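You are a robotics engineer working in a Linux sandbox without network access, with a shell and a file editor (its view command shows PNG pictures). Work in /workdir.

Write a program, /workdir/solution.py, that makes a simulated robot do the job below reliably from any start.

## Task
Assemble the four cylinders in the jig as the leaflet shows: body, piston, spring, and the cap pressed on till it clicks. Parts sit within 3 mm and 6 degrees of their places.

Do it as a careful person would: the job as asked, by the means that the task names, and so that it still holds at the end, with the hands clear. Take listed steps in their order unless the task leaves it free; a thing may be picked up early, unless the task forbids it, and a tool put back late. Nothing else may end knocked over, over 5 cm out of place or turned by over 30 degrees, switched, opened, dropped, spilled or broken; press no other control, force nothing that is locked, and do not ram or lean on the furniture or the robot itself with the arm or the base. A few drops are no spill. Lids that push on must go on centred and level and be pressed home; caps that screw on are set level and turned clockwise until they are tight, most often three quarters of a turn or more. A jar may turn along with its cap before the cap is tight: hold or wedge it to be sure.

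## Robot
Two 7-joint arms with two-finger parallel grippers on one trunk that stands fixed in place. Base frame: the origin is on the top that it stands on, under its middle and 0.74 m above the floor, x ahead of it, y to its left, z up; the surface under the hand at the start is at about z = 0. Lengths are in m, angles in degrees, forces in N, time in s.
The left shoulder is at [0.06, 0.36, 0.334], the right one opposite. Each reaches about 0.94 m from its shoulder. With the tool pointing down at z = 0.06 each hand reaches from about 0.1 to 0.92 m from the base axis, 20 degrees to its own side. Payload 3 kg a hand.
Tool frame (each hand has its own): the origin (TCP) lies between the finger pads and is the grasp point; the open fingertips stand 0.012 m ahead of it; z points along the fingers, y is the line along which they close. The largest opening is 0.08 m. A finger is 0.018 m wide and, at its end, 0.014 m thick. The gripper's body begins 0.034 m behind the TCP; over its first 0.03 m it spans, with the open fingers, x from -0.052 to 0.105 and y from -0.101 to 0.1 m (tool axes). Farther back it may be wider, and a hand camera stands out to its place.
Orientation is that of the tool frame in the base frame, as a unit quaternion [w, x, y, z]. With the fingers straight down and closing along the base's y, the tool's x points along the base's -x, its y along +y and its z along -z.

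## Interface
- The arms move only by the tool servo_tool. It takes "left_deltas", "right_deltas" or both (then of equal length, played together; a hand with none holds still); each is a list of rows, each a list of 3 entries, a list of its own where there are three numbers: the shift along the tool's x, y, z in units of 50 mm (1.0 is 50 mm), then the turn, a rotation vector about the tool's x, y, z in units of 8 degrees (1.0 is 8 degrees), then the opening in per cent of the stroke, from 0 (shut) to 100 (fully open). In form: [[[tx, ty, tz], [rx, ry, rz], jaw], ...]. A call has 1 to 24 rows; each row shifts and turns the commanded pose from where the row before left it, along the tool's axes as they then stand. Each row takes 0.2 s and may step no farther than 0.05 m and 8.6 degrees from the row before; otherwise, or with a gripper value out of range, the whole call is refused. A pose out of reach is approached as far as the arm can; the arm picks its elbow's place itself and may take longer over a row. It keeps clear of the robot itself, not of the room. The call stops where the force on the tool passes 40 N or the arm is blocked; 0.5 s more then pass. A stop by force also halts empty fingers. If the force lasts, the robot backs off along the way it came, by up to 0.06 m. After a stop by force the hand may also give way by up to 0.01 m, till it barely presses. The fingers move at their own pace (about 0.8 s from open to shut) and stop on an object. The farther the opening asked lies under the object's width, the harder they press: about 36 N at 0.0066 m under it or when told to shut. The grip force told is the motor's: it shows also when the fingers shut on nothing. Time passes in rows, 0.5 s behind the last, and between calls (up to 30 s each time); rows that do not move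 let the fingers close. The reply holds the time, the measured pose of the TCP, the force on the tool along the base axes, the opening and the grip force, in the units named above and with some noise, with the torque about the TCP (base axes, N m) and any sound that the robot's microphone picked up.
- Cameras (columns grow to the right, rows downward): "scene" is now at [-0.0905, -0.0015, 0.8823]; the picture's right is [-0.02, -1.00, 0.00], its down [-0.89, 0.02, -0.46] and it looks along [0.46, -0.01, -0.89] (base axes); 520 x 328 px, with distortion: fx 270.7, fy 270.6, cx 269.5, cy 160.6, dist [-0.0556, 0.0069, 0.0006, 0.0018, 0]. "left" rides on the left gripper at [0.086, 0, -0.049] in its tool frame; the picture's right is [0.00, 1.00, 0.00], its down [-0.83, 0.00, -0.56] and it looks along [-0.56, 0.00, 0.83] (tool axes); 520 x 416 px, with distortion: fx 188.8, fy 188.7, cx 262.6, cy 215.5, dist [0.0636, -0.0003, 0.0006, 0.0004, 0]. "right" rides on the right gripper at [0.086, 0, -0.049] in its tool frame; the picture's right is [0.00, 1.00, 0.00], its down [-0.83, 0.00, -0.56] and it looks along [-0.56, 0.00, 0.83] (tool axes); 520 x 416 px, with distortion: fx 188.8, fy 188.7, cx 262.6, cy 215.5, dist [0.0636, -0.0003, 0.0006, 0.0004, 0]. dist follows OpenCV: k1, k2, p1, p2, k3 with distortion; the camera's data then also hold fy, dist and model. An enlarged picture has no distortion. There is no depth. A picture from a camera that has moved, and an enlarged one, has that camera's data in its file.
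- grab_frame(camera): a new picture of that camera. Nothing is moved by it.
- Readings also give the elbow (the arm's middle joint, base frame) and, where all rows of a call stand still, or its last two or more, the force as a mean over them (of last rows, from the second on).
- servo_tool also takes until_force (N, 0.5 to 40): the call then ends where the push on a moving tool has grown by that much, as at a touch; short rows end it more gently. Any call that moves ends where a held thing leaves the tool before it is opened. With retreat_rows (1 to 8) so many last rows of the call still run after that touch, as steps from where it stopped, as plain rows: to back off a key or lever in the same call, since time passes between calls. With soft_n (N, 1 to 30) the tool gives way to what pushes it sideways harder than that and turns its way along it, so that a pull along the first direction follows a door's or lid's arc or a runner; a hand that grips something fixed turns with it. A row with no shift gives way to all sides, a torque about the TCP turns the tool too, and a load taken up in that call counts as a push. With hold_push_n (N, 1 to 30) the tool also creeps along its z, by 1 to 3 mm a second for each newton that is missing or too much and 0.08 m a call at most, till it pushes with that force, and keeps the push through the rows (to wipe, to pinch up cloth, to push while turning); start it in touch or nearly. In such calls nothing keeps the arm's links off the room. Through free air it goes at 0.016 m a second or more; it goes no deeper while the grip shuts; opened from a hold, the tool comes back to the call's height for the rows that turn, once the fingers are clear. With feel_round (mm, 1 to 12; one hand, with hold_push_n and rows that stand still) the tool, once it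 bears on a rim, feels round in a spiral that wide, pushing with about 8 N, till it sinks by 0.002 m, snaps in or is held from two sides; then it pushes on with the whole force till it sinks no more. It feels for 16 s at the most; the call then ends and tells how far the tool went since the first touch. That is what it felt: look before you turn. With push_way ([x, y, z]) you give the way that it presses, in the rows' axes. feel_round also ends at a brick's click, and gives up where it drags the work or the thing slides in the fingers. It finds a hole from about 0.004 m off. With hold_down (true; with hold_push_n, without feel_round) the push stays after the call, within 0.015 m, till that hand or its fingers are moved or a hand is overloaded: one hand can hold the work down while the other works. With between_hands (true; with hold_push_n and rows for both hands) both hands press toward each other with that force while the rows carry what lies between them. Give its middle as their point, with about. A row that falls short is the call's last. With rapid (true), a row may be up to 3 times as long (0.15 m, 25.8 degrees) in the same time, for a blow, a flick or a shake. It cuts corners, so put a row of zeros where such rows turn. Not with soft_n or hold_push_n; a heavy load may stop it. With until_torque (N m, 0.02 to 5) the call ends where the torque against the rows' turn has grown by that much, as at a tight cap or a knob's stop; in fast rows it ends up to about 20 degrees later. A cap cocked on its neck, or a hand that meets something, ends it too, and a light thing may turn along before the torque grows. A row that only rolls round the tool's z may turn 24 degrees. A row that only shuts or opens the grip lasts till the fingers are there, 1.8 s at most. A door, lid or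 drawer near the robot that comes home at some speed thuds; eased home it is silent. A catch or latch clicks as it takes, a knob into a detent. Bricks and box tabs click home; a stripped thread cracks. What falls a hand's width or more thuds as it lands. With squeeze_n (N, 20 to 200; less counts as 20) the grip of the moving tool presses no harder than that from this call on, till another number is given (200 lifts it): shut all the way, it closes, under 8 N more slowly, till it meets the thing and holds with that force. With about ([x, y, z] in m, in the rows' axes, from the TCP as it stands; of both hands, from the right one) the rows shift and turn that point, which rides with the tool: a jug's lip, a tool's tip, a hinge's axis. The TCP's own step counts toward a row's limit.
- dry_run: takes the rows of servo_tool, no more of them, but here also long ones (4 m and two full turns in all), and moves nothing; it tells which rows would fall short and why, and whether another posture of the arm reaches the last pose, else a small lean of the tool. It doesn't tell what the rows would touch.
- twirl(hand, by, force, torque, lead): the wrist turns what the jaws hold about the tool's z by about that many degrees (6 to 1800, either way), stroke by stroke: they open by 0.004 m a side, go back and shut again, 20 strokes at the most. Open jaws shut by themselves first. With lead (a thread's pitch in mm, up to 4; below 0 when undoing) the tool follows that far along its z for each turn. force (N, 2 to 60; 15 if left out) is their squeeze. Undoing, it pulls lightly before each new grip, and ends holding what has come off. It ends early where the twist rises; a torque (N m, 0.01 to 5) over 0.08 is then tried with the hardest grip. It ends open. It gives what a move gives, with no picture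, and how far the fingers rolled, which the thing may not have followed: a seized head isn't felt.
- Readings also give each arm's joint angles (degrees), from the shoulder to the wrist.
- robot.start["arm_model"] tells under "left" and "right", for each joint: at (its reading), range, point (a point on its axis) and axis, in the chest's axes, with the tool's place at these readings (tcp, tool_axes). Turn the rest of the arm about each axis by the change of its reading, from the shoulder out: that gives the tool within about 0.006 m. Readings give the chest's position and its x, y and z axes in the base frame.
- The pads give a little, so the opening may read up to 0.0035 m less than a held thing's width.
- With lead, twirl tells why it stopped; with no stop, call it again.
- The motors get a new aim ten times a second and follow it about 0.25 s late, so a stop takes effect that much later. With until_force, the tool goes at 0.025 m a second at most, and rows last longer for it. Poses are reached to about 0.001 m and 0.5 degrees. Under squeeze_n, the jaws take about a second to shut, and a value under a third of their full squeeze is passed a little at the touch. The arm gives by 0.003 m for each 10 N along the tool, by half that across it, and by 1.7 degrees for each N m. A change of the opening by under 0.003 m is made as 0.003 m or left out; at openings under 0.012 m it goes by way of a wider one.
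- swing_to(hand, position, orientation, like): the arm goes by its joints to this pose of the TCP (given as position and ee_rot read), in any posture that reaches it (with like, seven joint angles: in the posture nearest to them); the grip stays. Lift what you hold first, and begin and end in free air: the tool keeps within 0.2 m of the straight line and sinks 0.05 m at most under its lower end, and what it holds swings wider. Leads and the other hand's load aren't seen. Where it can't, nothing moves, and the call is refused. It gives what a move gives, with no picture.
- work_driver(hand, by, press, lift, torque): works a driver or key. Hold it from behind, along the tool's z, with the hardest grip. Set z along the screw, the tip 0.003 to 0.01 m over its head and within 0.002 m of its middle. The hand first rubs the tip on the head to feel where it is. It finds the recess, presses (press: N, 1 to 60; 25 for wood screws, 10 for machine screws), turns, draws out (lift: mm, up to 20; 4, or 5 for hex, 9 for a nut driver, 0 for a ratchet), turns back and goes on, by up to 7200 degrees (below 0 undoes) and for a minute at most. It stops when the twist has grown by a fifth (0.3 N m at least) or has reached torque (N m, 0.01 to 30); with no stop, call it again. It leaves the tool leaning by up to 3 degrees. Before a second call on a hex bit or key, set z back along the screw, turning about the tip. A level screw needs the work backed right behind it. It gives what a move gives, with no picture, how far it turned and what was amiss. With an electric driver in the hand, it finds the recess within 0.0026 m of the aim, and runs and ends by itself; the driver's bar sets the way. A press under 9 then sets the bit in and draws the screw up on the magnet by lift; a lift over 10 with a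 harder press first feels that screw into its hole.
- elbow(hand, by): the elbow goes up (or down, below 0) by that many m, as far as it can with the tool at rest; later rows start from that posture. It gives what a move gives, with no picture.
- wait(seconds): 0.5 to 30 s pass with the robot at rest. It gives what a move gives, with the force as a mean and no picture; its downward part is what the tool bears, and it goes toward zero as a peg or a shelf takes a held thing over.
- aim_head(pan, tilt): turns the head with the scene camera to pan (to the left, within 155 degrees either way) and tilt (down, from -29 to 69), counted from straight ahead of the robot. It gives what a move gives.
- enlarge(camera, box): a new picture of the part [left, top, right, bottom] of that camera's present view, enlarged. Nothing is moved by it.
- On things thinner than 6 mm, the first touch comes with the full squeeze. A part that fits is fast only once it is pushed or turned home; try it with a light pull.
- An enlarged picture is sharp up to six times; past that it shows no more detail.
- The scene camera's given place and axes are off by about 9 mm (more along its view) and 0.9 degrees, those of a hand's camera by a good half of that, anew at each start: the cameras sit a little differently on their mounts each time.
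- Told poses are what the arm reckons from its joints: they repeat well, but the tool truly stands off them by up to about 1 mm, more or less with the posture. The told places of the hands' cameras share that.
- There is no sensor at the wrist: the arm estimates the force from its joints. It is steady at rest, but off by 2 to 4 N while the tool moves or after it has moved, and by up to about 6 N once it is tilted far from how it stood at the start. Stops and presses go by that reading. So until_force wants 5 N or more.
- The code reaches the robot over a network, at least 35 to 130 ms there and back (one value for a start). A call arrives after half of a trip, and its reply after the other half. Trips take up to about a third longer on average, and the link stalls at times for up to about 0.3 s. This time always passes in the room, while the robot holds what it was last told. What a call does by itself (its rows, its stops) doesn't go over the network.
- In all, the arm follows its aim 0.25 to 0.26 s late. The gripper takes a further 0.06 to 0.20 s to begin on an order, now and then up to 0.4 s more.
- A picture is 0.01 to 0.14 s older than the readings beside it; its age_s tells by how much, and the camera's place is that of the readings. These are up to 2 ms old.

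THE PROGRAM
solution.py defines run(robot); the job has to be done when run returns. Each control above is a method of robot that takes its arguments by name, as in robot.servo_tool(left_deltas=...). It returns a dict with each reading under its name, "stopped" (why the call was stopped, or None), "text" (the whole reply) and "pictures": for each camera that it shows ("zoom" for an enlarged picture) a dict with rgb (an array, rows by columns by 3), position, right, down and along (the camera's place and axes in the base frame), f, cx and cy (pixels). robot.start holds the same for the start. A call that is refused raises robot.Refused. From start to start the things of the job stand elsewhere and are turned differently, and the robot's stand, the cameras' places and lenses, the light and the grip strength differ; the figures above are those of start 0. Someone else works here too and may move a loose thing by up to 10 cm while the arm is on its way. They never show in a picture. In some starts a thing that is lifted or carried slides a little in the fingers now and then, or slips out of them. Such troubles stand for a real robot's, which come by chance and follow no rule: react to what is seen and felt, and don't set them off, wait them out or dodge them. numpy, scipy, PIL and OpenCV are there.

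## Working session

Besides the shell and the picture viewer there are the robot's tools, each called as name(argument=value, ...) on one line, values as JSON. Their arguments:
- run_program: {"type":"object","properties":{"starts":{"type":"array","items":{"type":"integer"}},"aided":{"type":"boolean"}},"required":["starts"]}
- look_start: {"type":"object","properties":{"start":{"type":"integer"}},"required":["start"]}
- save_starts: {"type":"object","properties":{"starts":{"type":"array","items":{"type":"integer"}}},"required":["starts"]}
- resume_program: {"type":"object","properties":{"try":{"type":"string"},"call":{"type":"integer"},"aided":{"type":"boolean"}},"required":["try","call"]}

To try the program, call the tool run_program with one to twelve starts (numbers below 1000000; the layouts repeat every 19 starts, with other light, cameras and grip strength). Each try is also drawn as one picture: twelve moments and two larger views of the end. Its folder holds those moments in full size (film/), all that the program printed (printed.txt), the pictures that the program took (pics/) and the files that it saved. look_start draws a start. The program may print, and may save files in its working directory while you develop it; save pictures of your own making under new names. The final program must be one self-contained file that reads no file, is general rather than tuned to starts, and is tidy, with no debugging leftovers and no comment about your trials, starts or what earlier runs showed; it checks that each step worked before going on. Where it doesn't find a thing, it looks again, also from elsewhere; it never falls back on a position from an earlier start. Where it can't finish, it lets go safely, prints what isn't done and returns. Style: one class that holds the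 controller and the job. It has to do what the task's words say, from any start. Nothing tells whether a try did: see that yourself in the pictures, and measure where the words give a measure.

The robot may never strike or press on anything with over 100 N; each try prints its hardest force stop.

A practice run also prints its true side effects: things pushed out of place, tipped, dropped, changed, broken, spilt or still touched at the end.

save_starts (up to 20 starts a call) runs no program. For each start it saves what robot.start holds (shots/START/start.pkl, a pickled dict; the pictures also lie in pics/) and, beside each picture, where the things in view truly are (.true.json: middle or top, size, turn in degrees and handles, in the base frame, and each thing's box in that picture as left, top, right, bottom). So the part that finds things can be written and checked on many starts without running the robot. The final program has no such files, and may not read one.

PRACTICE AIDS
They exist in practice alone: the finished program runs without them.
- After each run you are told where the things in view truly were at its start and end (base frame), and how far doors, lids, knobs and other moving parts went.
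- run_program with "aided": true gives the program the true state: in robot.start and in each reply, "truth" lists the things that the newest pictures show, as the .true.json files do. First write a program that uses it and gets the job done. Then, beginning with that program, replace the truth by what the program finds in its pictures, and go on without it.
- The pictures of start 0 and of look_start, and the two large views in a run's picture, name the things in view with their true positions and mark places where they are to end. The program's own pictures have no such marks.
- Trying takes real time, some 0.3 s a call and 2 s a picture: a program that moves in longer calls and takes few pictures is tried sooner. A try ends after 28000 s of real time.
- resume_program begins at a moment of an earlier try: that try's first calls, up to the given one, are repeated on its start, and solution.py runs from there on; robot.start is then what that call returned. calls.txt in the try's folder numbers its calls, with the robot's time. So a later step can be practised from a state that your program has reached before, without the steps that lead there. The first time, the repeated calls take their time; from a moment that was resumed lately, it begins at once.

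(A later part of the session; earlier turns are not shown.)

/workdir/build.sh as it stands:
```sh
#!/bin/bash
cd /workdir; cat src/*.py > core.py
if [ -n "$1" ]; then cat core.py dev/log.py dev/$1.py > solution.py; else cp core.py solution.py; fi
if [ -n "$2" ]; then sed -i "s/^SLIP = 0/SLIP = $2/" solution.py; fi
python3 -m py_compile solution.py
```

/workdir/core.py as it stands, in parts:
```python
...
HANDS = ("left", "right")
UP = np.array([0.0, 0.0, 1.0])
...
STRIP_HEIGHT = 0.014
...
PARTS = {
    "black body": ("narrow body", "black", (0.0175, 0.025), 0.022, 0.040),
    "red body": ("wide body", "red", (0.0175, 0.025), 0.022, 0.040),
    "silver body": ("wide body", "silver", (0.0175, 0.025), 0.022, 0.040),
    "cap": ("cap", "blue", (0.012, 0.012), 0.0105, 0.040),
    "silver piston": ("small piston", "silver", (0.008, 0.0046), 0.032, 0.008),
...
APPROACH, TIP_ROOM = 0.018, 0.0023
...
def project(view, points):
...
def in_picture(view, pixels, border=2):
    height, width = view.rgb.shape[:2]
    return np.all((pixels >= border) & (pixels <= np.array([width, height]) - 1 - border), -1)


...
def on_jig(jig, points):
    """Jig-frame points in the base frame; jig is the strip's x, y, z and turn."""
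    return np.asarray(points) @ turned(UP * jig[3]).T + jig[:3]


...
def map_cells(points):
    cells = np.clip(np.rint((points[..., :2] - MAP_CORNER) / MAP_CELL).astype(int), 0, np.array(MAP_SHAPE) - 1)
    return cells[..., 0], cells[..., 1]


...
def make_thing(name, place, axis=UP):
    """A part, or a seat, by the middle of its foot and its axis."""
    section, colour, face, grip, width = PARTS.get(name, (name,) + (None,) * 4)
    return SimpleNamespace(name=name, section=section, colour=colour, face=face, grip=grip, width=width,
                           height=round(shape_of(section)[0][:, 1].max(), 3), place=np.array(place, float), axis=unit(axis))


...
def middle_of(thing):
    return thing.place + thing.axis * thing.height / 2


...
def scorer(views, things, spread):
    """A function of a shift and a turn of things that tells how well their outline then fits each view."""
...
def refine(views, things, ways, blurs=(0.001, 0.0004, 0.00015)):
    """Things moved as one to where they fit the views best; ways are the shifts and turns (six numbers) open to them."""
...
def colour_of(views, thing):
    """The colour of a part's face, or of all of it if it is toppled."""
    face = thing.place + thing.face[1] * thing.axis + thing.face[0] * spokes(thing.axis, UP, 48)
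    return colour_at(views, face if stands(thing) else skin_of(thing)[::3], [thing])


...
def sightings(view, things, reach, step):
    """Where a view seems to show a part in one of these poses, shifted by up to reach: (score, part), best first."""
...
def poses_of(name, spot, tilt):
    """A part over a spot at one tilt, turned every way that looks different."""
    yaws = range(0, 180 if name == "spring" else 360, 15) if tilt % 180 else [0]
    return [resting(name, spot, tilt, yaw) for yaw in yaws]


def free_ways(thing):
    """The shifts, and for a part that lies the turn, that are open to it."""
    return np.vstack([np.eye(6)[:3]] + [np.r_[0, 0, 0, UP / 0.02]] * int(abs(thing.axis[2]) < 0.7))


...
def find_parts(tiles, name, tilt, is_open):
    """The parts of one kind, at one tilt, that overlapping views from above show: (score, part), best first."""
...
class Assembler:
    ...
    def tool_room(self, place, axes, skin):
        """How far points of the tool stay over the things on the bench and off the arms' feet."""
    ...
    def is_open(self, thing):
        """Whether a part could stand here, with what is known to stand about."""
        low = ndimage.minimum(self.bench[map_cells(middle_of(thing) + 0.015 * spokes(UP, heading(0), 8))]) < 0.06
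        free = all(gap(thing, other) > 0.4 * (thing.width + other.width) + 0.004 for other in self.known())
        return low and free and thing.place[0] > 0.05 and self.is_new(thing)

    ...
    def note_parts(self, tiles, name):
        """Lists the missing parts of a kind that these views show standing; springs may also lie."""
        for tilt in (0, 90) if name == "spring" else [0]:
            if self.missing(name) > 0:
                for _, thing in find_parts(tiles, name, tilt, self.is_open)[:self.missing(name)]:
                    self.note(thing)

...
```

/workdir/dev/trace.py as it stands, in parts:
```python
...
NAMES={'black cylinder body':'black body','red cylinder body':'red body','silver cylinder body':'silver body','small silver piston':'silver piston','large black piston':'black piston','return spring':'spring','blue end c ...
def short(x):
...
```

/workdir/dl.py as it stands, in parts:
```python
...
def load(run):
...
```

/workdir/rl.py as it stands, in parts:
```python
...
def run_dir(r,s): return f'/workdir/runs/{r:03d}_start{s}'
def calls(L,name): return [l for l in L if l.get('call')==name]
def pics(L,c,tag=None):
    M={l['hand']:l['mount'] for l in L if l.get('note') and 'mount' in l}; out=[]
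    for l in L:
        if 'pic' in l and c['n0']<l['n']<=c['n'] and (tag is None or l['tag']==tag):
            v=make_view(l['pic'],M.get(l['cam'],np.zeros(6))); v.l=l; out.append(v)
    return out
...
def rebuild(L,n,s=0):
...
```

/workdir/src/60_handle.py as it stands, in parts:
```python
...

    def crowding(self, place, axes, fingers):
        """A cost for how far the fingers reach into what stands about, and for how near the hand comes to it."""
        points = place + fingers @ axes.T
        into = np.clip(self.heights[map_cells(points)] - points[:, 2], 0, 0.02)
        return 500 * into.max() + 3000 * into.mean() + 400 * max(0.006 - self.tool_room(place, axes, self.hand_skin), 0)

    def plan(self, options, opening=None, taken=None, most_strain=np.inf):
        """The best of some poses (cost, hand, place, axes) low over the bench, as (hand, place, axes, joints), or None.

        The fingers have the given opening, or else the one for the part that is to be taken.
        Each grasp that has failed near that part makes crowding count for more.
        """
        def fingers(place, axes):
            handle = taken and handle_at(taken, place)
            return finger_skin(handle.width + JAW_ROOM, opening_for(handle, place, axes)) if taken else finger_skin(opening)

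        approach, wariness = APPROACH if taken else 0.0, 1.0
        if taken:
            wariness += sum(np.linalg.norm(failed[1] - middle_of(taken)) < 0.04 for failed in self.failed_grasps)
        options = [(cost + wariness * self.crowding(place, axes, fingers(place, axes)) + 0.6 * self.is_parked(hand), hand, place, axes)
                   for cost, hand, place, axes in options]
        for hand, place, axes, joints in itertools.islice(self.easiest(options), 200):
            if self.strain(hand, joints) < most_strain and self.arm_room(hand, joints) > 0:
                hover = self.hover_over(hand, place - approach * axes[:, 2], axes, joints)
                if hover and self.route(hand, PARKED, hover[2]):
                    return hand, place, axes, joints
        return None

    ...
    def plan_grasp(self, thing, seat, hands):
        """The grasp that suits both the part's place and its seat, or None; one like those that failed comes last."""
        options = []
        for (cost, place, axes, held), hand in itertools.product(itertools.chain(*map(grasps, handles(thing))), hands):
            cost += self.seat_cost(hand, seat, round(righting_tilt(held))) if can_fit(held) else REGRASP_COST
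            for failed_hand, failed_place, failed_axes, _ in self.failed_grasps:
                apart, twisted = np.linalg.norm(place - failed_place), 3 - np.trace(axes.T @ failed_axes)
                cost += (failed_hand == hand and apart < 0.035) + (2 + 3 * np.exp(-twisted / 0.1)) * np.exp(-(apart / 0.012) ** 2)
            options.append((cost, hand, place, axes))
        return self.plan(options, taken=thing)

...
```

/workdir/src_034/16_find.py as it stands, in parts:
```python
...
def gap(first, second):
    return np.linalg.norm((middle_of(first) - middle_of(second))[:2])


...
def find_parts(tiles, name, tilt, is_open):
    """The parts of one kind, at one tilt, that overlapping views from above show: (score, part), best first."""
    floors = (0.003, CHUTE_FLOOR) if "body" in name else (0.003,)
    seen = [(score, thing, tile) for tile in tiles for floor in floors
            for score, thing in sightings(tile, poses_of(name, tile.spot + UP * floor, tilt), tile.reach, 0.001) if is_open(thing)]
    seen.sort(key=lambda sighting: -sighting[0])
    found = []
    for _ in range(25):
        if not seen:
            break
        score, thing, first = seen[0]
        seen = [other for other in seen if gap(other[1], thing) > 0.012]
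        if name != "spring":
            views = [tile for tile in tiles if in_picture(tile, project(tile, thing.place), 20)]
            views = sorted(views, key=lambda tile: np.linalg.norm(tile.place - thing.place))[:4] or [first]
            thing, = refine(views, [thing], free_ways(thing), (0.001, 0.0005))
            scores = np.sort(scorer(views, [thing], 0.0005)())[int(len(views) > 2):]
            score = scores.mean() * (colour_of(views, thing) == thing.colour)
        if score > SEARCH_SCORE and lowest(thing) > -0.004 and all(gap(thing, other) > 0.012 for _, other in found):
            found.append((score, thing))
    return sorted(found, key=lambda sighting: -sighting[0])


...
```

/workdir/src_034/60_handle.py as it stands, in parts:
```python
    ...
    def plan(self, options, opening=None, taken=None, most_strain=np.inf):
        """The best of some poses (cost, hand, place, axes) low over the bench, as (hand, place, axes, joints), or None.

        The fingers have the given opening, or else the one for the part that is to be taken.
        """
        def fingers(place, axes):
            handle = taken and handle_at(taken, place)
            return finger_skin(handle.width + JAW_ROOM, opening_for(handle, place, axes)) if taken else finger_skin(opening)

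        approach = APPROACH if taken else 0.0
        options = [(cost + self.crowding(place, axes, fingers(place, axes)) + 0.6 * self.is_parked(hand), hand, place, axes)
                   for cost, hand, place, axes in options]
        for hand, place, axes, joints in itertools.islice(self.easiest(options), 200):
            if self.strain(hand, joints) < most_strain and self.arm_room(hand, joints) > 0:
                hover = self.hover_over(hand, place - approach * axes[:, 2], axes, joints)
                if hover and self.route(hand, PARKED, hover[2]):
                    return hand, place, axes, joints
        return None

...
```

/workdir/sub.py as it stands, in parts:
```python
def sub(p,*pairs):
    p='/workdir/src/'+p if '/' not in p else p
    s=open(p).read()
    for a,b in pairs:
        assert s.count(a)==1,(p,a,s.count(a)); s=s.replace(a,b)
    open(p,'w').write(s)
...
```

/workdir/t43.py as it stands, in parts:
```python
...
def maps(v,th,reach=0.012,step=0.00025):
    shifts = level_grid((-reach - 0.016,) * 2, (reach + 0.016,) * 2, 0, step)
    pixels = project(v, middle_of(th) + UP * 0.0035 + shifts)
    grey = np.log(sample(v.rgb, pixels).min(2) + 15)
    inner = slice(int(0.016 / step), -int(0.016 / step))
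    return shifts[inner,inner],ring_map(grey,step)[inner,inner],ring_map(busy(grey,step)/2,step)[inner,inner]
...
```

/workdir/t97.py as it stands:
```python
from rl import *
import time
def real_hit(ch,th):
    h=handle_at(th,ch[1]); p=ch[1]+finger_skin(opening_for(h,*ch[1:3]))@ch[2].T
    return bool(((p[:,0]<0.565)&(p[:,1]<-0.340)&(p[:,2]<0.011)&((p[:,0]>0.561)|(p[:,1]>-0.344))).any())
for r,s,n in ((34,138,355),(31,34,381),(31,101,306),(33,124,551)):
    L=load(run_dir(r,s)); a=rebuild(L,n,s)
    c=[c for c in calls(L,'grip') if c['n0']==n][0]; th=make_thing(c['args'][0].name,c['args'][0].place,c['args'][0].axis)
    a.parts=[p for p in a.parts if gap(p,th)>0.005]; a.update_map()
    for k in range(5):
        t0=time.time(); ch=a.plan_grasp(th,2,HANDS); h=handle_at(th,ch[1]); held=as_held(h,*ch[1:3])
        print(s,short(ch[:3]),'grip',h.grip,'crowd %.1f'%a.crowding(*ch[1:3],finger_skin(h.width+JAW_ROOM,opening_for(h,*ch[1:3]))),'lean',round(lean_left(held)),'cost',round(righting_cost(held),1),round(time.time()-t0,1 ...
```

```bash
cd /workdir && cp src_034/60_handle.py src/60_handle.py && python3 - <<'E'
from sub import *
sub('60_handle.py',
('''    def crowding(self, place, axes, fingers):
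        """A cost for how far the fingers reach into what stands about, and for how near the hand comes to it."""
        points = place + fingers @ axes.T
        into = np.clip(self.heights[map_cells(points)] - points[:, 2], 0, 0.02)
        return 500 * into.max() + 3000 * into.mean() + 400 * max(0.006 - self.tool_room(place, axes, self.hand_skin), 0)
''','''    def crowding(self, place, axes, fingers, maps):
        """A cost for how far the fingers reach into what these maps show, and for how near the hand comes to anything."""
        points, room = place + fingers @ axes.T, self.tool_room(place, axes, self.hand_skin)
        depths = [np.clip(heights[map_cells(points)] - points[:, 2], 0, 0.02) for heights in maps]
        return sum(500 * into.max() + 3000 * into.mean() for into in depths) + 400 * max(0.006 - room, 0)
'''),
('''        The fingers have the given opening, or else the one for the part that is to be taken.
''','''        The fingers have the given opening, or else the one for the part that is to be taken.
        Where a grasp has failed before, they keep farther off the things around.
'''),
('''        approach = APPROACH if taken else 0.0
        options = [(cost + self.crowding(place, axes, fingers(place, axes)) +''','''        approach, maps = APPROACH if taken else 0.0, [self.heights]
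        if taken and any(np.linalg.norm(failed[1] - middle_of(taken)) < 0.04 for failed in self.failed_grasps):
            maps.append(cv2.dilate(self.heights, np.ones((5, 5))))
        options = [(cost + self.crowding(place, axes, fingers(place, axes), maps) +'''))
E
sed -i 's/opening_for(h,\*ch\[1:3\]))),.lean/opening_for(h,*ch[1:3])),[a.heights]),'"'"'lean/' t97.py; ./build.sh trace; python3 t97.py
```

```text
138 [right, [569.9, -366.2, 16.7], R(yaw 13 tilt -20)] grip 0.007 crowd 5.4 lean 28 cost 1.5 1.9 True
138 [right, [576.8, -364.6, 17.2], R(yaw -167 tilt 42)] grip 0.007 crowd 3.4 lean 30 cost 3.6 1.8 False
138 [right, [576.8, -364.6, 17.2], R(yaw -167 tilt 42)] grip 0.007 crowd 3.4 lean 30 cost 3.6 2.0 False
138 [right, [576.8, -364.6, 20.7], R(yaw 28 tilt -20)] grip 0.007 crowd 0.5 lean 38 cost 6.6 2.0 True
138 [right, [573.5, -391.3, 17.2], R(yaw -172 tilt 42)] grip 0.007 crowd 4.8 lean 28 cost 1.4 2.0 True
34 [right, [379.3, 28.9, 17.9], R(yaw -135 tilt -20)] grip 0.017 crowd 0.0 lean 40 cost 4.4 0.6 
34 [left, [369.5, 19.0, 27.2], R(yaw 45 tilt 42)] grip 0.0023 crowd 0.7 lean 45 cost 5.7 0.6 
34 [right, [369.5, 19.0, 20.3], R(yaw 30 tilt 0)] grip 0.0023 crowd 0.0 lean 85 cost 8.7 0.6 
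34 [left, [372.1, 20.5, 20.3], R(yaw -150 tilt 0)] grip 0.0023 crowd 0.0 lean 64 cost 8.2 0.6 
34 [right, [379.3, 28.9, 17.9], R(yaw -135 tilt -20)] grip 0.017 crowd 0.0 lean 40 cost 4.4 0.6 
101 [right, [373.7, -10.6, 23.0], R(yaw 54 tilt 30)] grip 0.0023 crowd 0.0 lean 58 cost 8.1 0.6 
101 [left, [373.7, -10.6, 27.0], R(yaw 54 tilt 42)] grip 0.0023 crowd 0.2 lean 46 cost 6.1 0.6 
101 [left, [373.7, -10.6, 27.0], R(yaw -126 tilt 30)] grip 0.0023 crowd 0.0 lean 87 cost 8.7 0.6 
101 [right, [373.7, -10.6, 26.4], R(yaw 54 tilt -20)] grip 0.0023 crowd 0.0 lean 100 cost 9.0 0.5 
101 [left, [383.7, 15.8, 20.7], R(yaw -111 tilt -20)] grip 0.032 crowd 8.1 lean 27 cost 1.3 0.6 
124 [right, [341.3, 211.8, 19.7], R(yaw 30 tilt -10)] grip 0.032 crowd 7.6 lean 33 cost 2.8 0.5 
124 [right, [341.3, 211.8, 20.7], R(yaw 45 tilt -20)] grip 0.032 crowd 9.0 lean 29 cost 1.8 0.6 
124 [right, [341.3, 211.8, 20.7], R(yaw 45 tilt -20)] grip 0.032 crowd 9.0 lean 29 cost 1.8 0.8 
124 [left, [335.3, 208.3, 15.7], R(yaw 30 tilt -10)] grip 0.032 crowd 11.3 lean 27 cost 1.3 0.9 
124 [left, [341.3, 211.8, 20.2], R(yaw 30 tilt 15)] grip 0.032 crowd 5.8 lean 58 cost 8.1 0.8 
```

```bash
cd /workdir && python3 - <<'E'
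from sub import *
sub('60_handle.py',('(2 + 3 * np.exp(-twisted / 0.1))','(3 + 6 * np.exp(-twisted / 0.1))'))
E
./build.sh trace; python3 t97.py | grep "^1[23]"; python3 t81.py 33 124 545 575 3 0.9
```

```text
138 [right, [569.9, -366.2, 16.7], R(yaw 13 tilt -20)] grip 0.007 crowd 5.4 lean 28 cost 1.5 1.8 True
138 [right, [576.8, -364.6, 17.2], R(yaw -167 tilt 42)] grip 0.007 crowd 3.4 lean 30 cost 3.6 1.7 False
138 [right, [576.8, -364.6, 20.7], R(yaw 28 tilt -20)] grip 0.007 crowd 0.5 lean 38 cost 6.6 2.2 True
138 [right, [573.5, -391.3, 17.2], R(yaw -172 tilt 42)] grip 0.007 crowd 4.8 lean 28 cost 1.4 2.0 True
138 [right, [564.9, -354.5, 17.2], R(yaw -157 tilt 42)] grip 0.007 crowd 3.4 lean 33 cost 2.8 1.9 False
124 [right, [341.3, 211.8, 19.7], R(yaw 30 tilt -10)] grip 0.032 crowd 7.6 lean 33 cost 2.8 0.5 
124 [right, [341.3, 211.8, 20.7], R(yaw 45 tilt -20)] grip 0.032 crowd 9.0 lean 29 cost 1.8 0.6 
124 [left, [341.3, 211.8, 20.2], R(yaw 30 tilt 15)] grip 0.032 crowd 5.8 lean 58 cost 8.1 0.6 
124 [right, [335.3, 208.3, 15.7], R(yaw 30 tilt -10)] grip 0.032 crowd 11.3 lean 27 cost 1.3 0.6 
124 [left, [341.3, 211.8, 18.3], R(yaw -150 tilt 0)] grip 0.032 crowd 8.5 lean 73 cost 8.4 0.6 
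8
```

View /workdir/o.png

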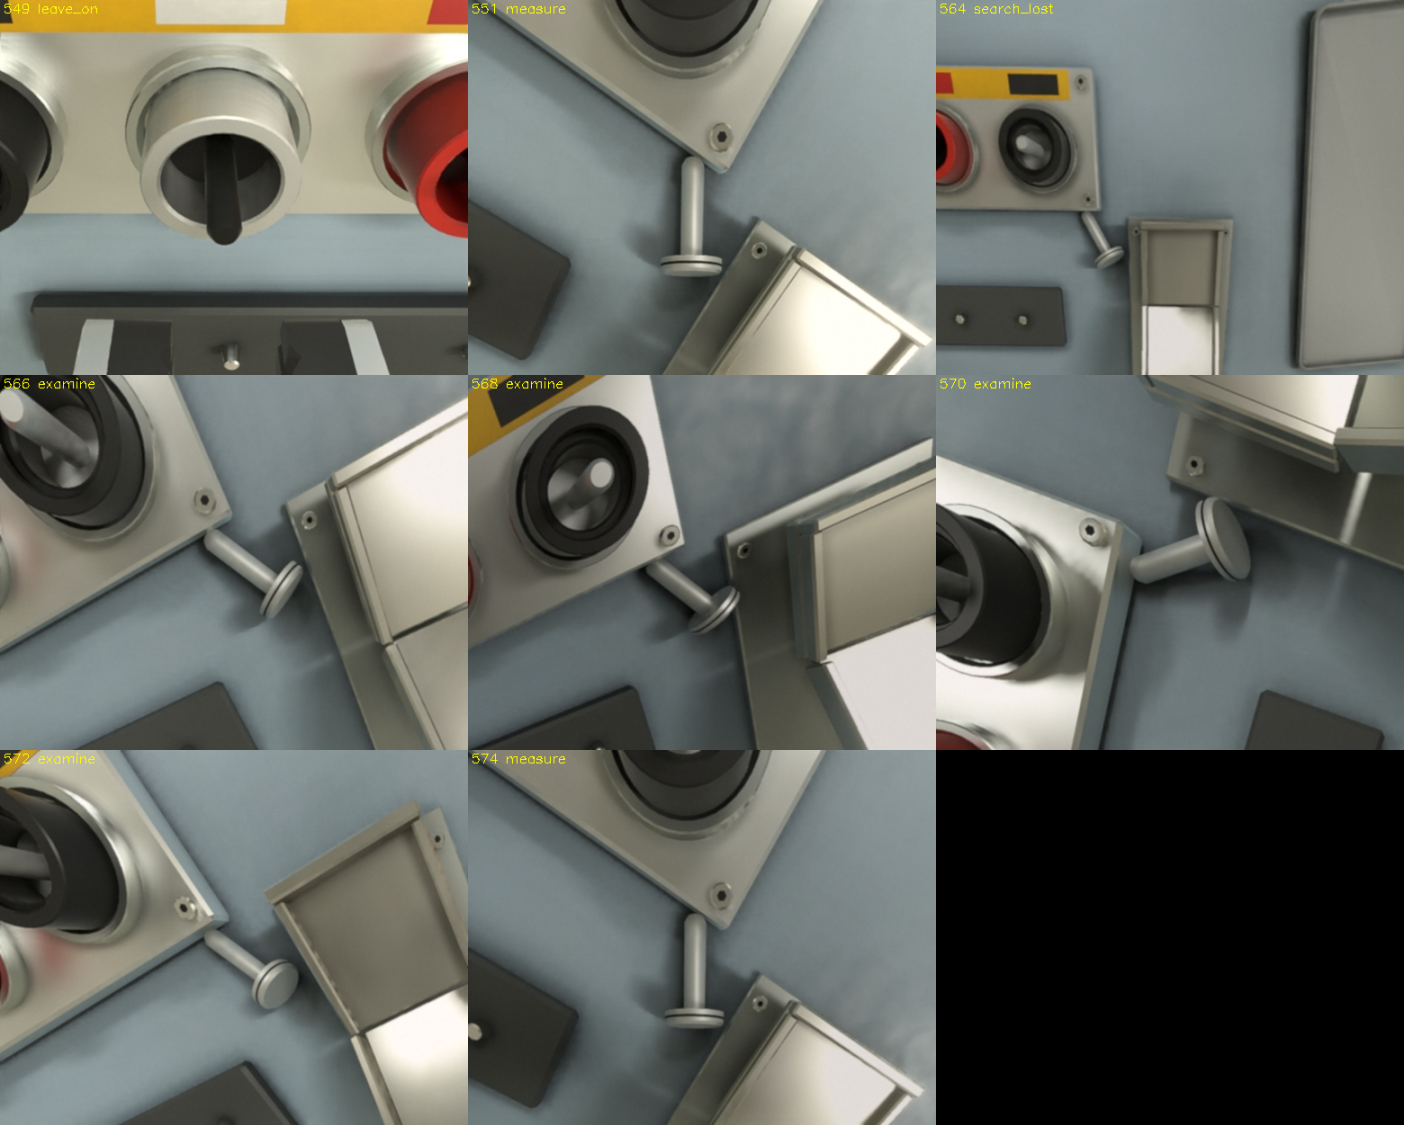

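```bash
cd /workdir && python3 - <<'E'
from sub import *
sub('60_handle.py',('''        depths = [np.clip(heights[map_cells(points)] - points[:, 2], 0, 0.02) for heights in maps]
        return sum(500 * into.max() + 3000 * into.mean() for into in depths) + 400 * max(0.006 - room, 0)
''','''        into = np.clip([heights[map_cells(points)] - points[:, 2] for heights in maps], 0, 0.02)
        return 20 * np.tanh(np.sum(25 * into.max(1) + 150 * into.mean(1))) + 400 * max(0.006 - room, 0)
'''))
E
./build.sh trace; python3 t97.py; ./tr.sh 34 134 1 20 200 | head; grep -n "search_all\|missing" runs/034_start134/trace.txt | head -5 | cut -c1-200; ./tr.sh 34 128 140 200 170
```

```text
138 [right, [569.9, -366.2, 16.7], R(yaw 13 tilt -20)] grip 0.007 crowd 5.3 lean 28 cost 1.5 1.8 True
138 [right, [576.8, -364.6, 17.2], R(yaw -167 tilt 42)] grip 0.007 crowd 3.4 lean 30 cost 3.6 1.9 False
138 [right, [576.8, -364.6, 20.7], R(yaw 28 tilt -20)] grip 0.007 crowd 0.5 lean 38 cost 6.6 2.5 True
138 [right, [573.5, -391.3, 17.2], R(yaw -172 tilt 42)] grip 0.007 crowd 4.8 lean 28 cost 1.4 1.8 True
138 [right, [564.9, -354.5, 17.2], R(yaw -157 tilt 42)] grip 0.007 crowd 3.4 lean 33 cost 2.8 1.7 False
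34 [right, [379.3, 28.9, 17.9], R(yaw -135 tilt -20)] grip 0.017 crowd 0.0 lean 40 cost 4.4 0.5 
34 [left, [369.5, 19.0, 27.2], R(yaw 45 tilt 42)] grip 0.0023 crowd 0.7 lean 45 cost 5.7 0.6 
34 [right, [369.5, 19.0, 20.3], R(yaw 30 tilt 0)] grip 0.0023 crowd 0.0 lean 85 cost 8.7 0.6 
34 [left, [372.1, 20.5, 20.3], R(yaw -150 tilt 0)] grip 0.0023 crowd 0.0 lean 64 cost 8.2 0.6 
34 [right, [394.1, 44.0, 16.7], R(yaw -135 tilt -20)] grip 0.032 crowd 9.6 lean 21 cost 0.0 0.6 
101 [right, [373.7, -10.6, 23.0], R(yaw 54 tilt 30)] grip 0.0023 crowd 0.0 lean 58 cost 8.1 0.6 
101 [left, [373.7, -10.6, 27.0], R(yaw -126 tilt 30)] grip 0.0023 crowd 0.0 lean 87 cost 8.7 0.6 
101 [left, [383.7, 15.8, 20.7], R(yaw -111 tilt -20)] grip 0.032 crowd 7.7 lean 27 cost 1.3 0.7 
101 [right, [373.7, -10.6, 26.4], R(yaw 54 tilt -20)] grip 0.0023 crowd 0.0 lean 100 cost 9.0 0.7 
101 [right, [386.2, 22.4, 16.7], R(yaw -111 tilt -20)] grip 0.032 crowd 11.6 lean 21 cost 0.0 0.6 
124 [right, [341.3, 211.8, 19.7], R(yaw 30 tilt -10)] grip 0.032 crowd 7.2 lean 33 cost 2.8 0.6 
124 [right, [335.3, 208.3, 15.7], R(yaw 30 tilt -10)] grip 0.032 crowd 10.2 lean 27 cost 1.3 0.7 
124 [left, [353.9, 219.2, 15.7], R(yaw 30 tilt -10)] grip 0.017 crowd 14.0 lean 45 cost 5.8 0.8 
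124 [right, [366.2, 226.4, 19.6], R(yaw -150 tilt 15)] grip 0.0023 crowd 17.2 lean 67 cost 8.3 0.6 
124 [right, [341.3, 211.8, 20.7], R(yaw 45 tilt -20)] grip 0.032 crowd 8.7 lean 29 cost 1.8 0.8 
#7-21 calibrate -> 6
3:wanted ['black body', 'red body', 'silver body', 'black body'] missing {'silver piston': 1}
97:  #257-341 t=464 cpu7.9 search_all[] -> None missing []
#142-145 measure left -> [<red body [533, 353, 3.8] UP>] | off truth [-0.5, -0.2, -0.7] tilt 0
#151 servo_tool.5 left p=[0.533, 0.3537, 0.0712] F=[-0.6, 0.0, -0.8] op=0.0256/0.2 q=[ -3.  18.   3. 142.  -3.  20. -58.] stop=stopped in row 5 (left hand): the held thin
#145-151 grip[ left, [533, 353, 31], R(yaw -60 tilt 0)] held <red body [-0.1, 0.0, 28] ax[0.0, 0.0, -1.0]> holds False
#155-164 examine[left, red body, [533, 352, 15]] <red body [529, 353, 4.0] ax[0.0, -0.0, 1.0]> | off truth [-0.6, 0.4, -0.5] tilt 0
#152-164 search_lost[red body, [533, 353, 71]] found
#164-167 measure left -> [<red body [529, 353, 4.0] ax[0.0, -0.0, 1.0]>] | off truth [-0.7, 0.2, -0.5] tilt 0
#167-173 grip[ left, [529, 353, 32], R(yaw -109 tilt 0)] held <red body [0.3, -0.1, 28] ax[0.01, 0.01, -1.0]> holds True
#173-182 insert[left, 1] -> True
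#185-187 measure left -> [<silver body [391, 379, 3.3] UP>] | off truth [-0.2, 0.9, -1.2] tilt 0
#193 servo_tool.4 left p=[0.3965, 0.3811, 0.0672] F=[0.3, 1.0, -0.3] op=0.0157/0.0 q=[ 23.   8. -25. 157.  13.  31.   1.] stop=stopped in row 5 (left hand): the held thin
#187-193 grip[ left, [391, 379, 33], R(yaw 15 tilt 15)] held <silver body [-7.7, -0.1, 29] ax[0.26, 0.0, -0.97]> holds False
#197-207 examine[left, silver body, [391, 380, 15]] <silver body [389, 380, 3.7] ax[0.0, -0.0, 1.0]> | off truth [-1.0, 0.6, -0.8] tilt 0
#194-207 search_lost[silver body, [396, 381, 67]] found
```

```bash
cd /workdir && sed -n 97,103p runs/034_start134/trace.txt | cut -c1-220; cat > t98.py <<'E'
from rl import *
r,s=34,134
L=load(run_dir(r,s)); c=calls(L,'survey')[0]; a=rebuild(L,c['n'],s)
print([short(p) for p in a.parts if 'piston' in p.name])
T={}
for l in L:
    if l['n']<=c['n']:
        for t in l.get('truth') or []:
            if NAMES.get(t['name'])=='silver piston': T[tuple(np.round(t['centre'],2))]=np.array(t['centre'])
print(T)
tiles=[v for v in pics(L,c) if v.l['tag']=='scan' and not np.any(v.dist)]
print(len(tiles))
ims=[]
for p in T.values():
    th=make_thing('silver piston',p-UP*0.0195)
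    views=[t for t in tiles if in_picture(t,project(t,th.place),20)]
    views=sorted(views,key=lambda t:np.linalg.norm(t.place-th.place))[:4]
    th2,=refine(views,[th],free_ways(th),(0.001,0.0005))
    print(short(th2),scorer(views,[th2],0.0005)(),colour_of(views,th2),a.is_open(th2))
    for v in views:
        u=np.int32(project(v,middle_of(th))); im=cv2.copyMakeBorder(bgr(v,1),60,60,60,60,0)[u[1]:u[1]+120,u[0]:u[0]+120]; ims.append(cv2.resize(im,(240,240)))
        print([round(s,2) for s,t in sightings(v,[th],0.01,0.001)],end=' ')
    print()
cv2.imwrite('o.png',np.hstack(ims))
E
python3 t98.py
```

```text
  #257-341 t=464 cpu7.9 search_all[] -> None missing []
  #341-341 t=464 cpu0.0 search_lost[silver piston, [298.1, -22.3, 14.0]] -> None
    #341-341 t=464 cpu1.0 plan_grasp -> [left, [295.7, -155.7, 42.6], R(yaw -75 tilt 0), q[65, 32, 0, 122, 0, 26, -10]]
    #342-345 t=479 cpu0.2 measure[left, [<silver piston [295.7, -155.7, 4.6] ax[0.0, 0.0, 1.0]>], 0.0180, -75.0000, q[65, 32, 0, 122, 0, 26, -10]] -> [<silver piston [296.8, -156.1, 4.6] ax[0.0, 0.0, 1.0]>] | off truth [
    #345-345 t=479 cpu0.4 plan_grasp -> [left, [296.8, -156.1, 42.6], R(yaw -60 tilt 0), q[65, 32, 1, 122, -1, 26, 6]]
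      #347-349 t=488 cpu0.0 lower -> 0.0009 F=[-1.4, 0.1, -0.7]
    #345-351 t=492 cpu0.0 grip[<silver piston [296.8, -156.1, 4.6] ax[0.0, 0.0, 1.0]>, left, [296.8, -156.1, 42.6], R(yaw -60 tilt 0), q[65, 32, 1, 122, -1, 26, 6]] -> None held <silver piston [-0.2, 0.0, 38.9] ax[0.0, -
['<silver piston [356.1, -155.2, 7.0] ax[0.0, 0.0, 1.0]>', '<black piston [236.4, -156.3, 4.4] ax[0.0, 0.0, 1.0]>', '<black piston [416.2, -153.9, 3.7] ax[0.0, 0.0, 1.0]>']
{(np.float64(0.36), np.float64(-0.16), np.float64(0.02)): array([ 0.357, -0.155,  0.024]), (np.float64(0.3), np.float64(-0.16), np.float64(0.02)): array([ 0.297, -0.156,  0.024])}
24
<silver piston [356.1, -155.2, 7.1] ax[0.0, 0.0, 1.0]> [0.5188 0.7609] silver False
[0.56] [0.69] 
<silver piston [296.4, -155.6, 5.5] ax[0.0, 0.0, 1.0]> [0.6529 0.7848 0.5115 0.6478] silver True
[0.71] [0.75] [0.53] [0.61] 
```

View /workdir/o.png

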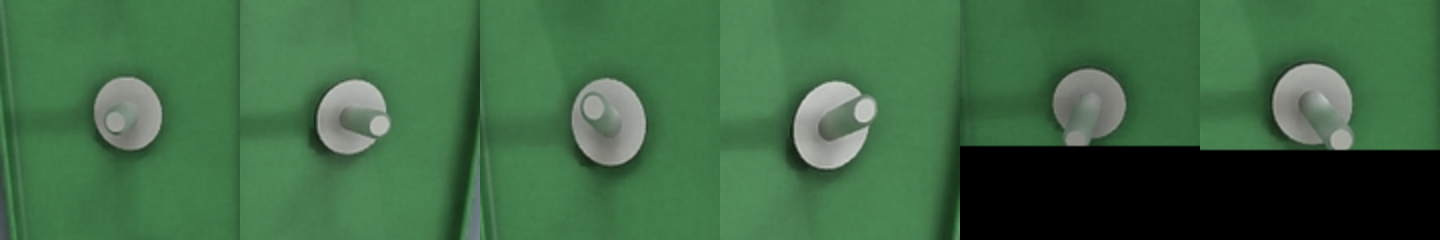

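```bash
cd /workdir && cat >> t98.py <<'E'
for t in tiles:
    pass
import inspect
print([k for k in L if 'pic' in k and k['tag']=='scan'][0].keys())
a.parts=[p for p in a.parts if 'body' in p.name or p.name=='cap']
spots=[]
for hand in HANDS:
    side=1 if hand=='left' else -1
    spots+=[on_jig(a.jig[hand],[ahead,side*aside,-STRIP_HEIGHT]) for k,aside in enumerate((0.06,0.19,0.32,0.44)) for ahead in (-0.07,0.08,0.23)[::(-1)**k]]
for t,s in zip(tiles,spots): t.spot,t.reach=s,0.34*0.35
seen=[(score,th) for t in tiles for score,th in sightings(t,poses_of('silver piston',t.spot+UP*0.003,0),t.reach,0.001) if a.is_open(th)]
seen.sort(key=lambda s:-s[0])
for s,t in seen[:12]: print(round(s,2),short(t))
print([(round(s,2),short(t)) for s,t in find_parts(tiles,'silver piston',0,a.is_open)])
E
python3 t98.py | tail -14
```

```text
dict_keys(['n', 'tag', 'cam', 'box', 'pic', 'truth', 'state'])
0.58 <silver piston [357.4, 552.2, 3.0] ax[0.0, 0.0, 1.0]>
0.57 <silver piston [357.9, 622.7, 3.0] ax[0.0, 0.0, 1.0]>
0.56 <silver piston [281.5, 622.8, 3.0] ax[0.0, 0.0, 1.0]>
0.55 <silver piston [174.9, 5.5, 3.0] ax[0.0, 0.0, 1.0]>
0.53 <silver piston [291.6, -160.6, 3.0] ax[0.0, 0.0, 1.0]>
0.51 <silver piston [414.1, 4.8, 3.0] ax[0.0, 0.0, 1.0]>
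0.51 <silver piston [296.6, -155.6, 3.0] ax[0.0, 0.0, 1.0]>
0.5 <silver piston [512.7, 32.7, 3.0] ax[0.0, 0.0, 1.0]>
0.5 <silver piston [296.1, -154.8, 3.0] ax[0.0, 0.0, 1.0]>
0.5 <silver piston [260.9, -32.3, 3.0] ax[0.0, 0.0, 1.0]>
0.5 <silver piston [207.5, -194.7, 3.0] ax[0.0, 0.0, 1.0]>
0.49 <silver piston [356.8, -154.2, 3.0] ax[0.0, 0.0, 1.0]>
[(np.float64(0.64), '<silver piston [356.1, -155.2, 7.0] ax[0.0, 0.0, 1.0]>')]
```

```bash
cd /workdir && python3 - <<'E'
from sub import *
sub('16_find.py',('''    for _ in range(25):
        if not seen:
            break
        score, thing, first = seen[0]
        seen = [other for other in seen if gap(other[1], thing) > 0.012]
''','''    for _ in range(35):
        if not seen:
            break
        score, thing, first = seen[0]
        seen = [other for other in seen if gap(other[1], thing) > 0.004]
'''),('''            found.append((score, thing))
    return sorted''','''            found.append((score, thing))
            seen = [other for other in seen if gap(other[1], thing) > 0.012]
    return sorted'''))
E
./build.sh trace; cat > t99.py <<'E'
from rl import *
import time,sys
for r,s in [tuple(map(int,x.split(':'))) for x in sys.argv[1:]]:
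    L=load(run_dir(r,s)); c=calls(L,'survey')[0]; a=rebuild(L,c['n'],s); old=list(a.parts); a.parts=[]
    a.wanted=[[b,'silver piston' if b=='black body' else 'black piston','spring','cap'] for b in ('black body','red body','silver body','black body')]
    tiles=[v for v in pics(L,c) if v.l['tag']=='scan' and not np.any(v.dist)]
    spots=[on_jig(a.jig[h],[ahead,side*aside,-STRIP_HEIGHT]) for h,side in zip(HANDS,(1,-1)) for k,aside in enumerate((0.06,0.19,0.32,0.44)) for ahead in (-0.07,0.08,0.23)[::(-1)**k]]
    for t in tiles: t.spot,t.reach=min(spots,key=lambda p:np.linalg.norm(project(t,p)-np.array(t.rgb.shape[1::-1])/2) if (p-t.place)@t.axes[:,2]>0 else 1e9),0.34*0.35
    T=[t for l in L if l['n']<=c['n'] for t in l.get('truth') or [] if t['name'] in NAMES]
    t0=time.process_time()
    for name in PARTS: a.note_parts(tiles,name)
    err=[min([np.linalg.norm((t['centre']-middle_of(p))[:2]) for t in T if NAMES[t['name']]==p.name] or [9]) for p in a.parts]
    print(r,s,len(tiles),'old',len(old),'new',len(a.parts),'worst',round(max(err)*1e3,1),'cpu',round(time.process_time()-t0,1),flush=True)
E
(python3 t99.py 34:128 34:129 34:130 34:131 34:132 34:133 33:120 33:121 33:122 33:123 > a.txt &  python3 t99.py 34:134 34:135 34:136 34:137 34:138 34:139 33:124 33:125 33:126 33:127 > b.txt; wait); cat a.txt b.txt
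```

```text
34 128 24 old 15 new 16 worst 1.2 cpu 27.0
34 129 24 old 15 new 16 worst 2.9 cpu 50.2
34 130 24 old 15 new 16 worst 1.6 cpu 29.2
34 131 24 old 15 new 16 worst 1.1 cpu 29.1
34 132 24 old 15 new 16 worst 1.4 cpu 51.1
34 133 24 old 15 new 16 worst 2.7 cpu 50.1
33 120 24 old 15 new 16 worst 2.1 cpu 29.3
33 121 24 old 15 new 16 worst 1.6 cpu 28.0
33 122 24 old 15 new 16 worst 2.5 cpu 48.4
33 123 24 old 15 new 16 worst 1.5 cpu 28.2
34 134 24 old 14 new 16 worst 2.2 cpu 48.0
34 135 24 old 15 new 16 worst 1.8 cpu 48.1
34 136 24 old 15 new 16 worst 1.5 cpu 28.9
34 137 24 old 15 new 16 worst 3.0 cpu 29.1
34 138 24 old 15 new 16 worst 2.9 cpu 50.3
34 139 24 old 15 new 16 worst 1.4 cpu 28.6
33 124 24 old 15 new 16 worst 1.8 cpu 49.4
33 125 24 old 15 new 16 worst 3.0 cpu 28.6
33 126 24 old 15 new 16 worst 1.3 cpu 29.2
33 127 24 old 15 new 16 worst 2.8 cpu 44.9
```

```bash
cd /workdir && cat dev/flip.py && cat dev/log.py
```

```text
def flip_some(a, R):
    """Turns a cap and a body upside down (by a handover from the foot's side), then fits bodies and caps' stand-ins."""
    for name in FLIP:
        thing = next(t for t in a.parts if name in t.name and stands(t))
        hand = a.pick(thing, 1)
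        if not a.holds(hand): continue
        h = a.held[hand]; true = h
        a.held[hand] = altered(h, place=h.place + h.axis * h.height, axis=-h.axis, grip=h.height - 0.003)
        hand = a.pass_over(hand)
        a.put_down(hand); a.search_lost(thing.name, a.last_seen)
        thing = a.parts[-1]; print('NOW', short(thing))
        hand = a.pick(thing, 1)
        if a.holds(hand) and is_reversed(a.held[hand]): hand = a.pass_over(hand)
        if 'body' in name:
            seat = next(k for k in range(4) if a.wanted[k][0] == thing.name and not a.stacks[k])
            if a.insert(hand, seat): a.leave_on(hand, seat); continue
        a.put_down(hand); a.search_lost(thing.name, a.last_seen); print('NOW', short(a.parts[-1]))
FLIP = ['cap', 'body']


import copy, pickle, sys, time, traceback
np.set_printoptions(precision=4, suppress=True, linewidth=200)


class Logged:
    def __init__(self, robot):
        self._r = robot; self.start = robot.start; self.Refused = robot.Refused
        self.tag = ''; self.last = robot.start; self.n = 0; self.truth = []; self.out = open('log.pkl', 'wb'); self.verbose = False
        self.t0 = time.time(); self.pics = 0

    def note(self, **kw):
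        pickle.dump(dict(note=True, n=self.n, **kw), self.out); self.out.flush()

    def __getattr__(self, name):
        def call(**kw):
            self.n += 1
            try:
                r = getattr(self._r, name)(**kw)
            except self.Refused as e:
                print(f'  #{self.n} {name} REFUSED {e}'); raise
            if name == 'dry_run':
                return r
            if r.get('truth') is not None and r.get('pictures'):
                self.truth = r['truth']
            if 'left_position' in r:
                self.last = r
                pickle.dump(dict(reply=True, n=self.n, what=name, state={a: b for a, b in r.items() if a not in ('pictures', 'arm_model', 'truth')}), self.out)
                extra = [l for l in r['text'].split('\n') if not l.startswith(('left', 'right', 'chest', 'head', 'time', 'truth', 'stops so far', 'hardest press'))]
                h = kw.get('hand') or ('left' if 'left_deltas' in kw else 'right')
                if r['stopped'] or extra or self.verbose:
                    print(f'  #{self.n} {name} t={r["time"]} {h} p={r[h+"_position"]} F={r[h+"_ft_force"]} op={r[h+"_opening"]}/{r[h+"_grip_force"]} q={np.round(r[h+"_joint angles"])} stop={str(r["stopped"])[:70]} {[e[:200] for e in extra if not e.startswith("stopped in row")]}')
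            for k, p in (r.get('pictures') or {}).items():
                self.pics += 1
                p = dict(p); p['rgb'] = cv2.imencode('.png', np.asarray(p['rgb']))[1]
                pickle.dump(dict(n=self.n, tag=self.tag, cam=kw.get('camera'), box=kw.get('box'), pic=p, truth=r.get('truth'),
                                 state={a: b for a, b in self.last.items() if a not in ('pictures', 'text', 'arm_model', 'truth')}), self.out)
                self.out.flush()
            return r
        return call


class Slipping(Logged):
    """Fault injection: opens the fingers at a random moment of some carries."""
    def __init__(self, robot):
        super().__init__(robot); self.slips = []; self.due = None; self.was = False; self.watch = None; self.count = {}
        self.rng = np.random.default_rng(int(abs(robot.start['left_position'][0]) * 1e4) + SLIP)

    def look(self, name, kw):
        r = Logged.__getattr__(self, name)(**kw)
        if self.watch and r.get('truth'):
            name, p, before, e = self.watch
            c = [t for t in r['truth'] if NAMES.get(t['name']) == name and np.linalg.norm(np.array(t['centre'])[:2] - p[:2]) < 0.25
                 and all(np.linalg.norm(np.array(t['centre']) - b) > 0.008 for b in before)]
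            if c:
                t = min(c, key=lambda t: np.linalg.norm(np.array(t['centre'])[:2] - p[:2]))
                e += ['->', np.round(np.array(t['centre']) * 1e3).astype(int).tolist(), 'tilt', t['tilt']]; self.watch = None
        return r

    def enlarge(self, **kw): return self.look('enlarge', kw)

    def servo_tool(self, **kw):
        real = Logged.__getattr__(self, 'servo_tool'); a = self.a
        h = 'left' if 'left_deltas' in kw else 'right'; rows = kw[h + '_deltas']
        holding = a.holds(h) and a.jaw[h] == 0 and 'squeeze_n' not in kw
        if holding and not self.was:
            name = a.held[h].name; key = (name, sum(map(len, a.stacks)))
            self.due = self.last['time'] + self.rng.uniform(1.0, 5.5) if self.rng.random() < 0.5 and key not in self.count and self.tag == 'grip' else None
            self.count[key] = 1
        self.was = holding
        ends = self.last['time'] + np.cumsum([max(0.2, np.linalg.norm(r[0]) * 2 * ('until_force' in kw)) for r in rows])
        if not holding or self.due is None or ends[-1] + 0.9 < self.due or 'hold_push_n' in kw:
            return real(**kw)
        k = min(int(np.searchsorted(ends, self.due)), len(rows) - 1); k = k if ends[k] > self.due else int(self.rng.integers(len(rows)))
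        self.due = None; held = a.held[h]; wide = (held.width + 0.006) / 0.0008
        new = rows[:k] + [[r[0], r[1], wide] for r in rows[k:k + 3]]
        real(**dict(kw, **{h + '_deltas': new}))
        r = dict(real(**{h + '_deltas': [[[0, 0, 0], [0, 0, 0], 0]] * 2}))
        r['stopped'] = 'the held thing left the tool'; p = np.array(r[h + '_position'])
        e = [f'#{self.n}', held.name, self.tag, np.round(p * 1e3).astype(int).tolist()]; self.slips.append(e)
        self.watch = (held.name, p, [middle_of(t) for t in a.parts + sum(a.stacks, [])], e); print('SLIP', *e)
        return r
```

```bash
cd /workdir && ./build.sh trace && cat dev/flip.py >> solution.py && python3 -m py_compile solution.py && echo ok
```

```text
ok
```

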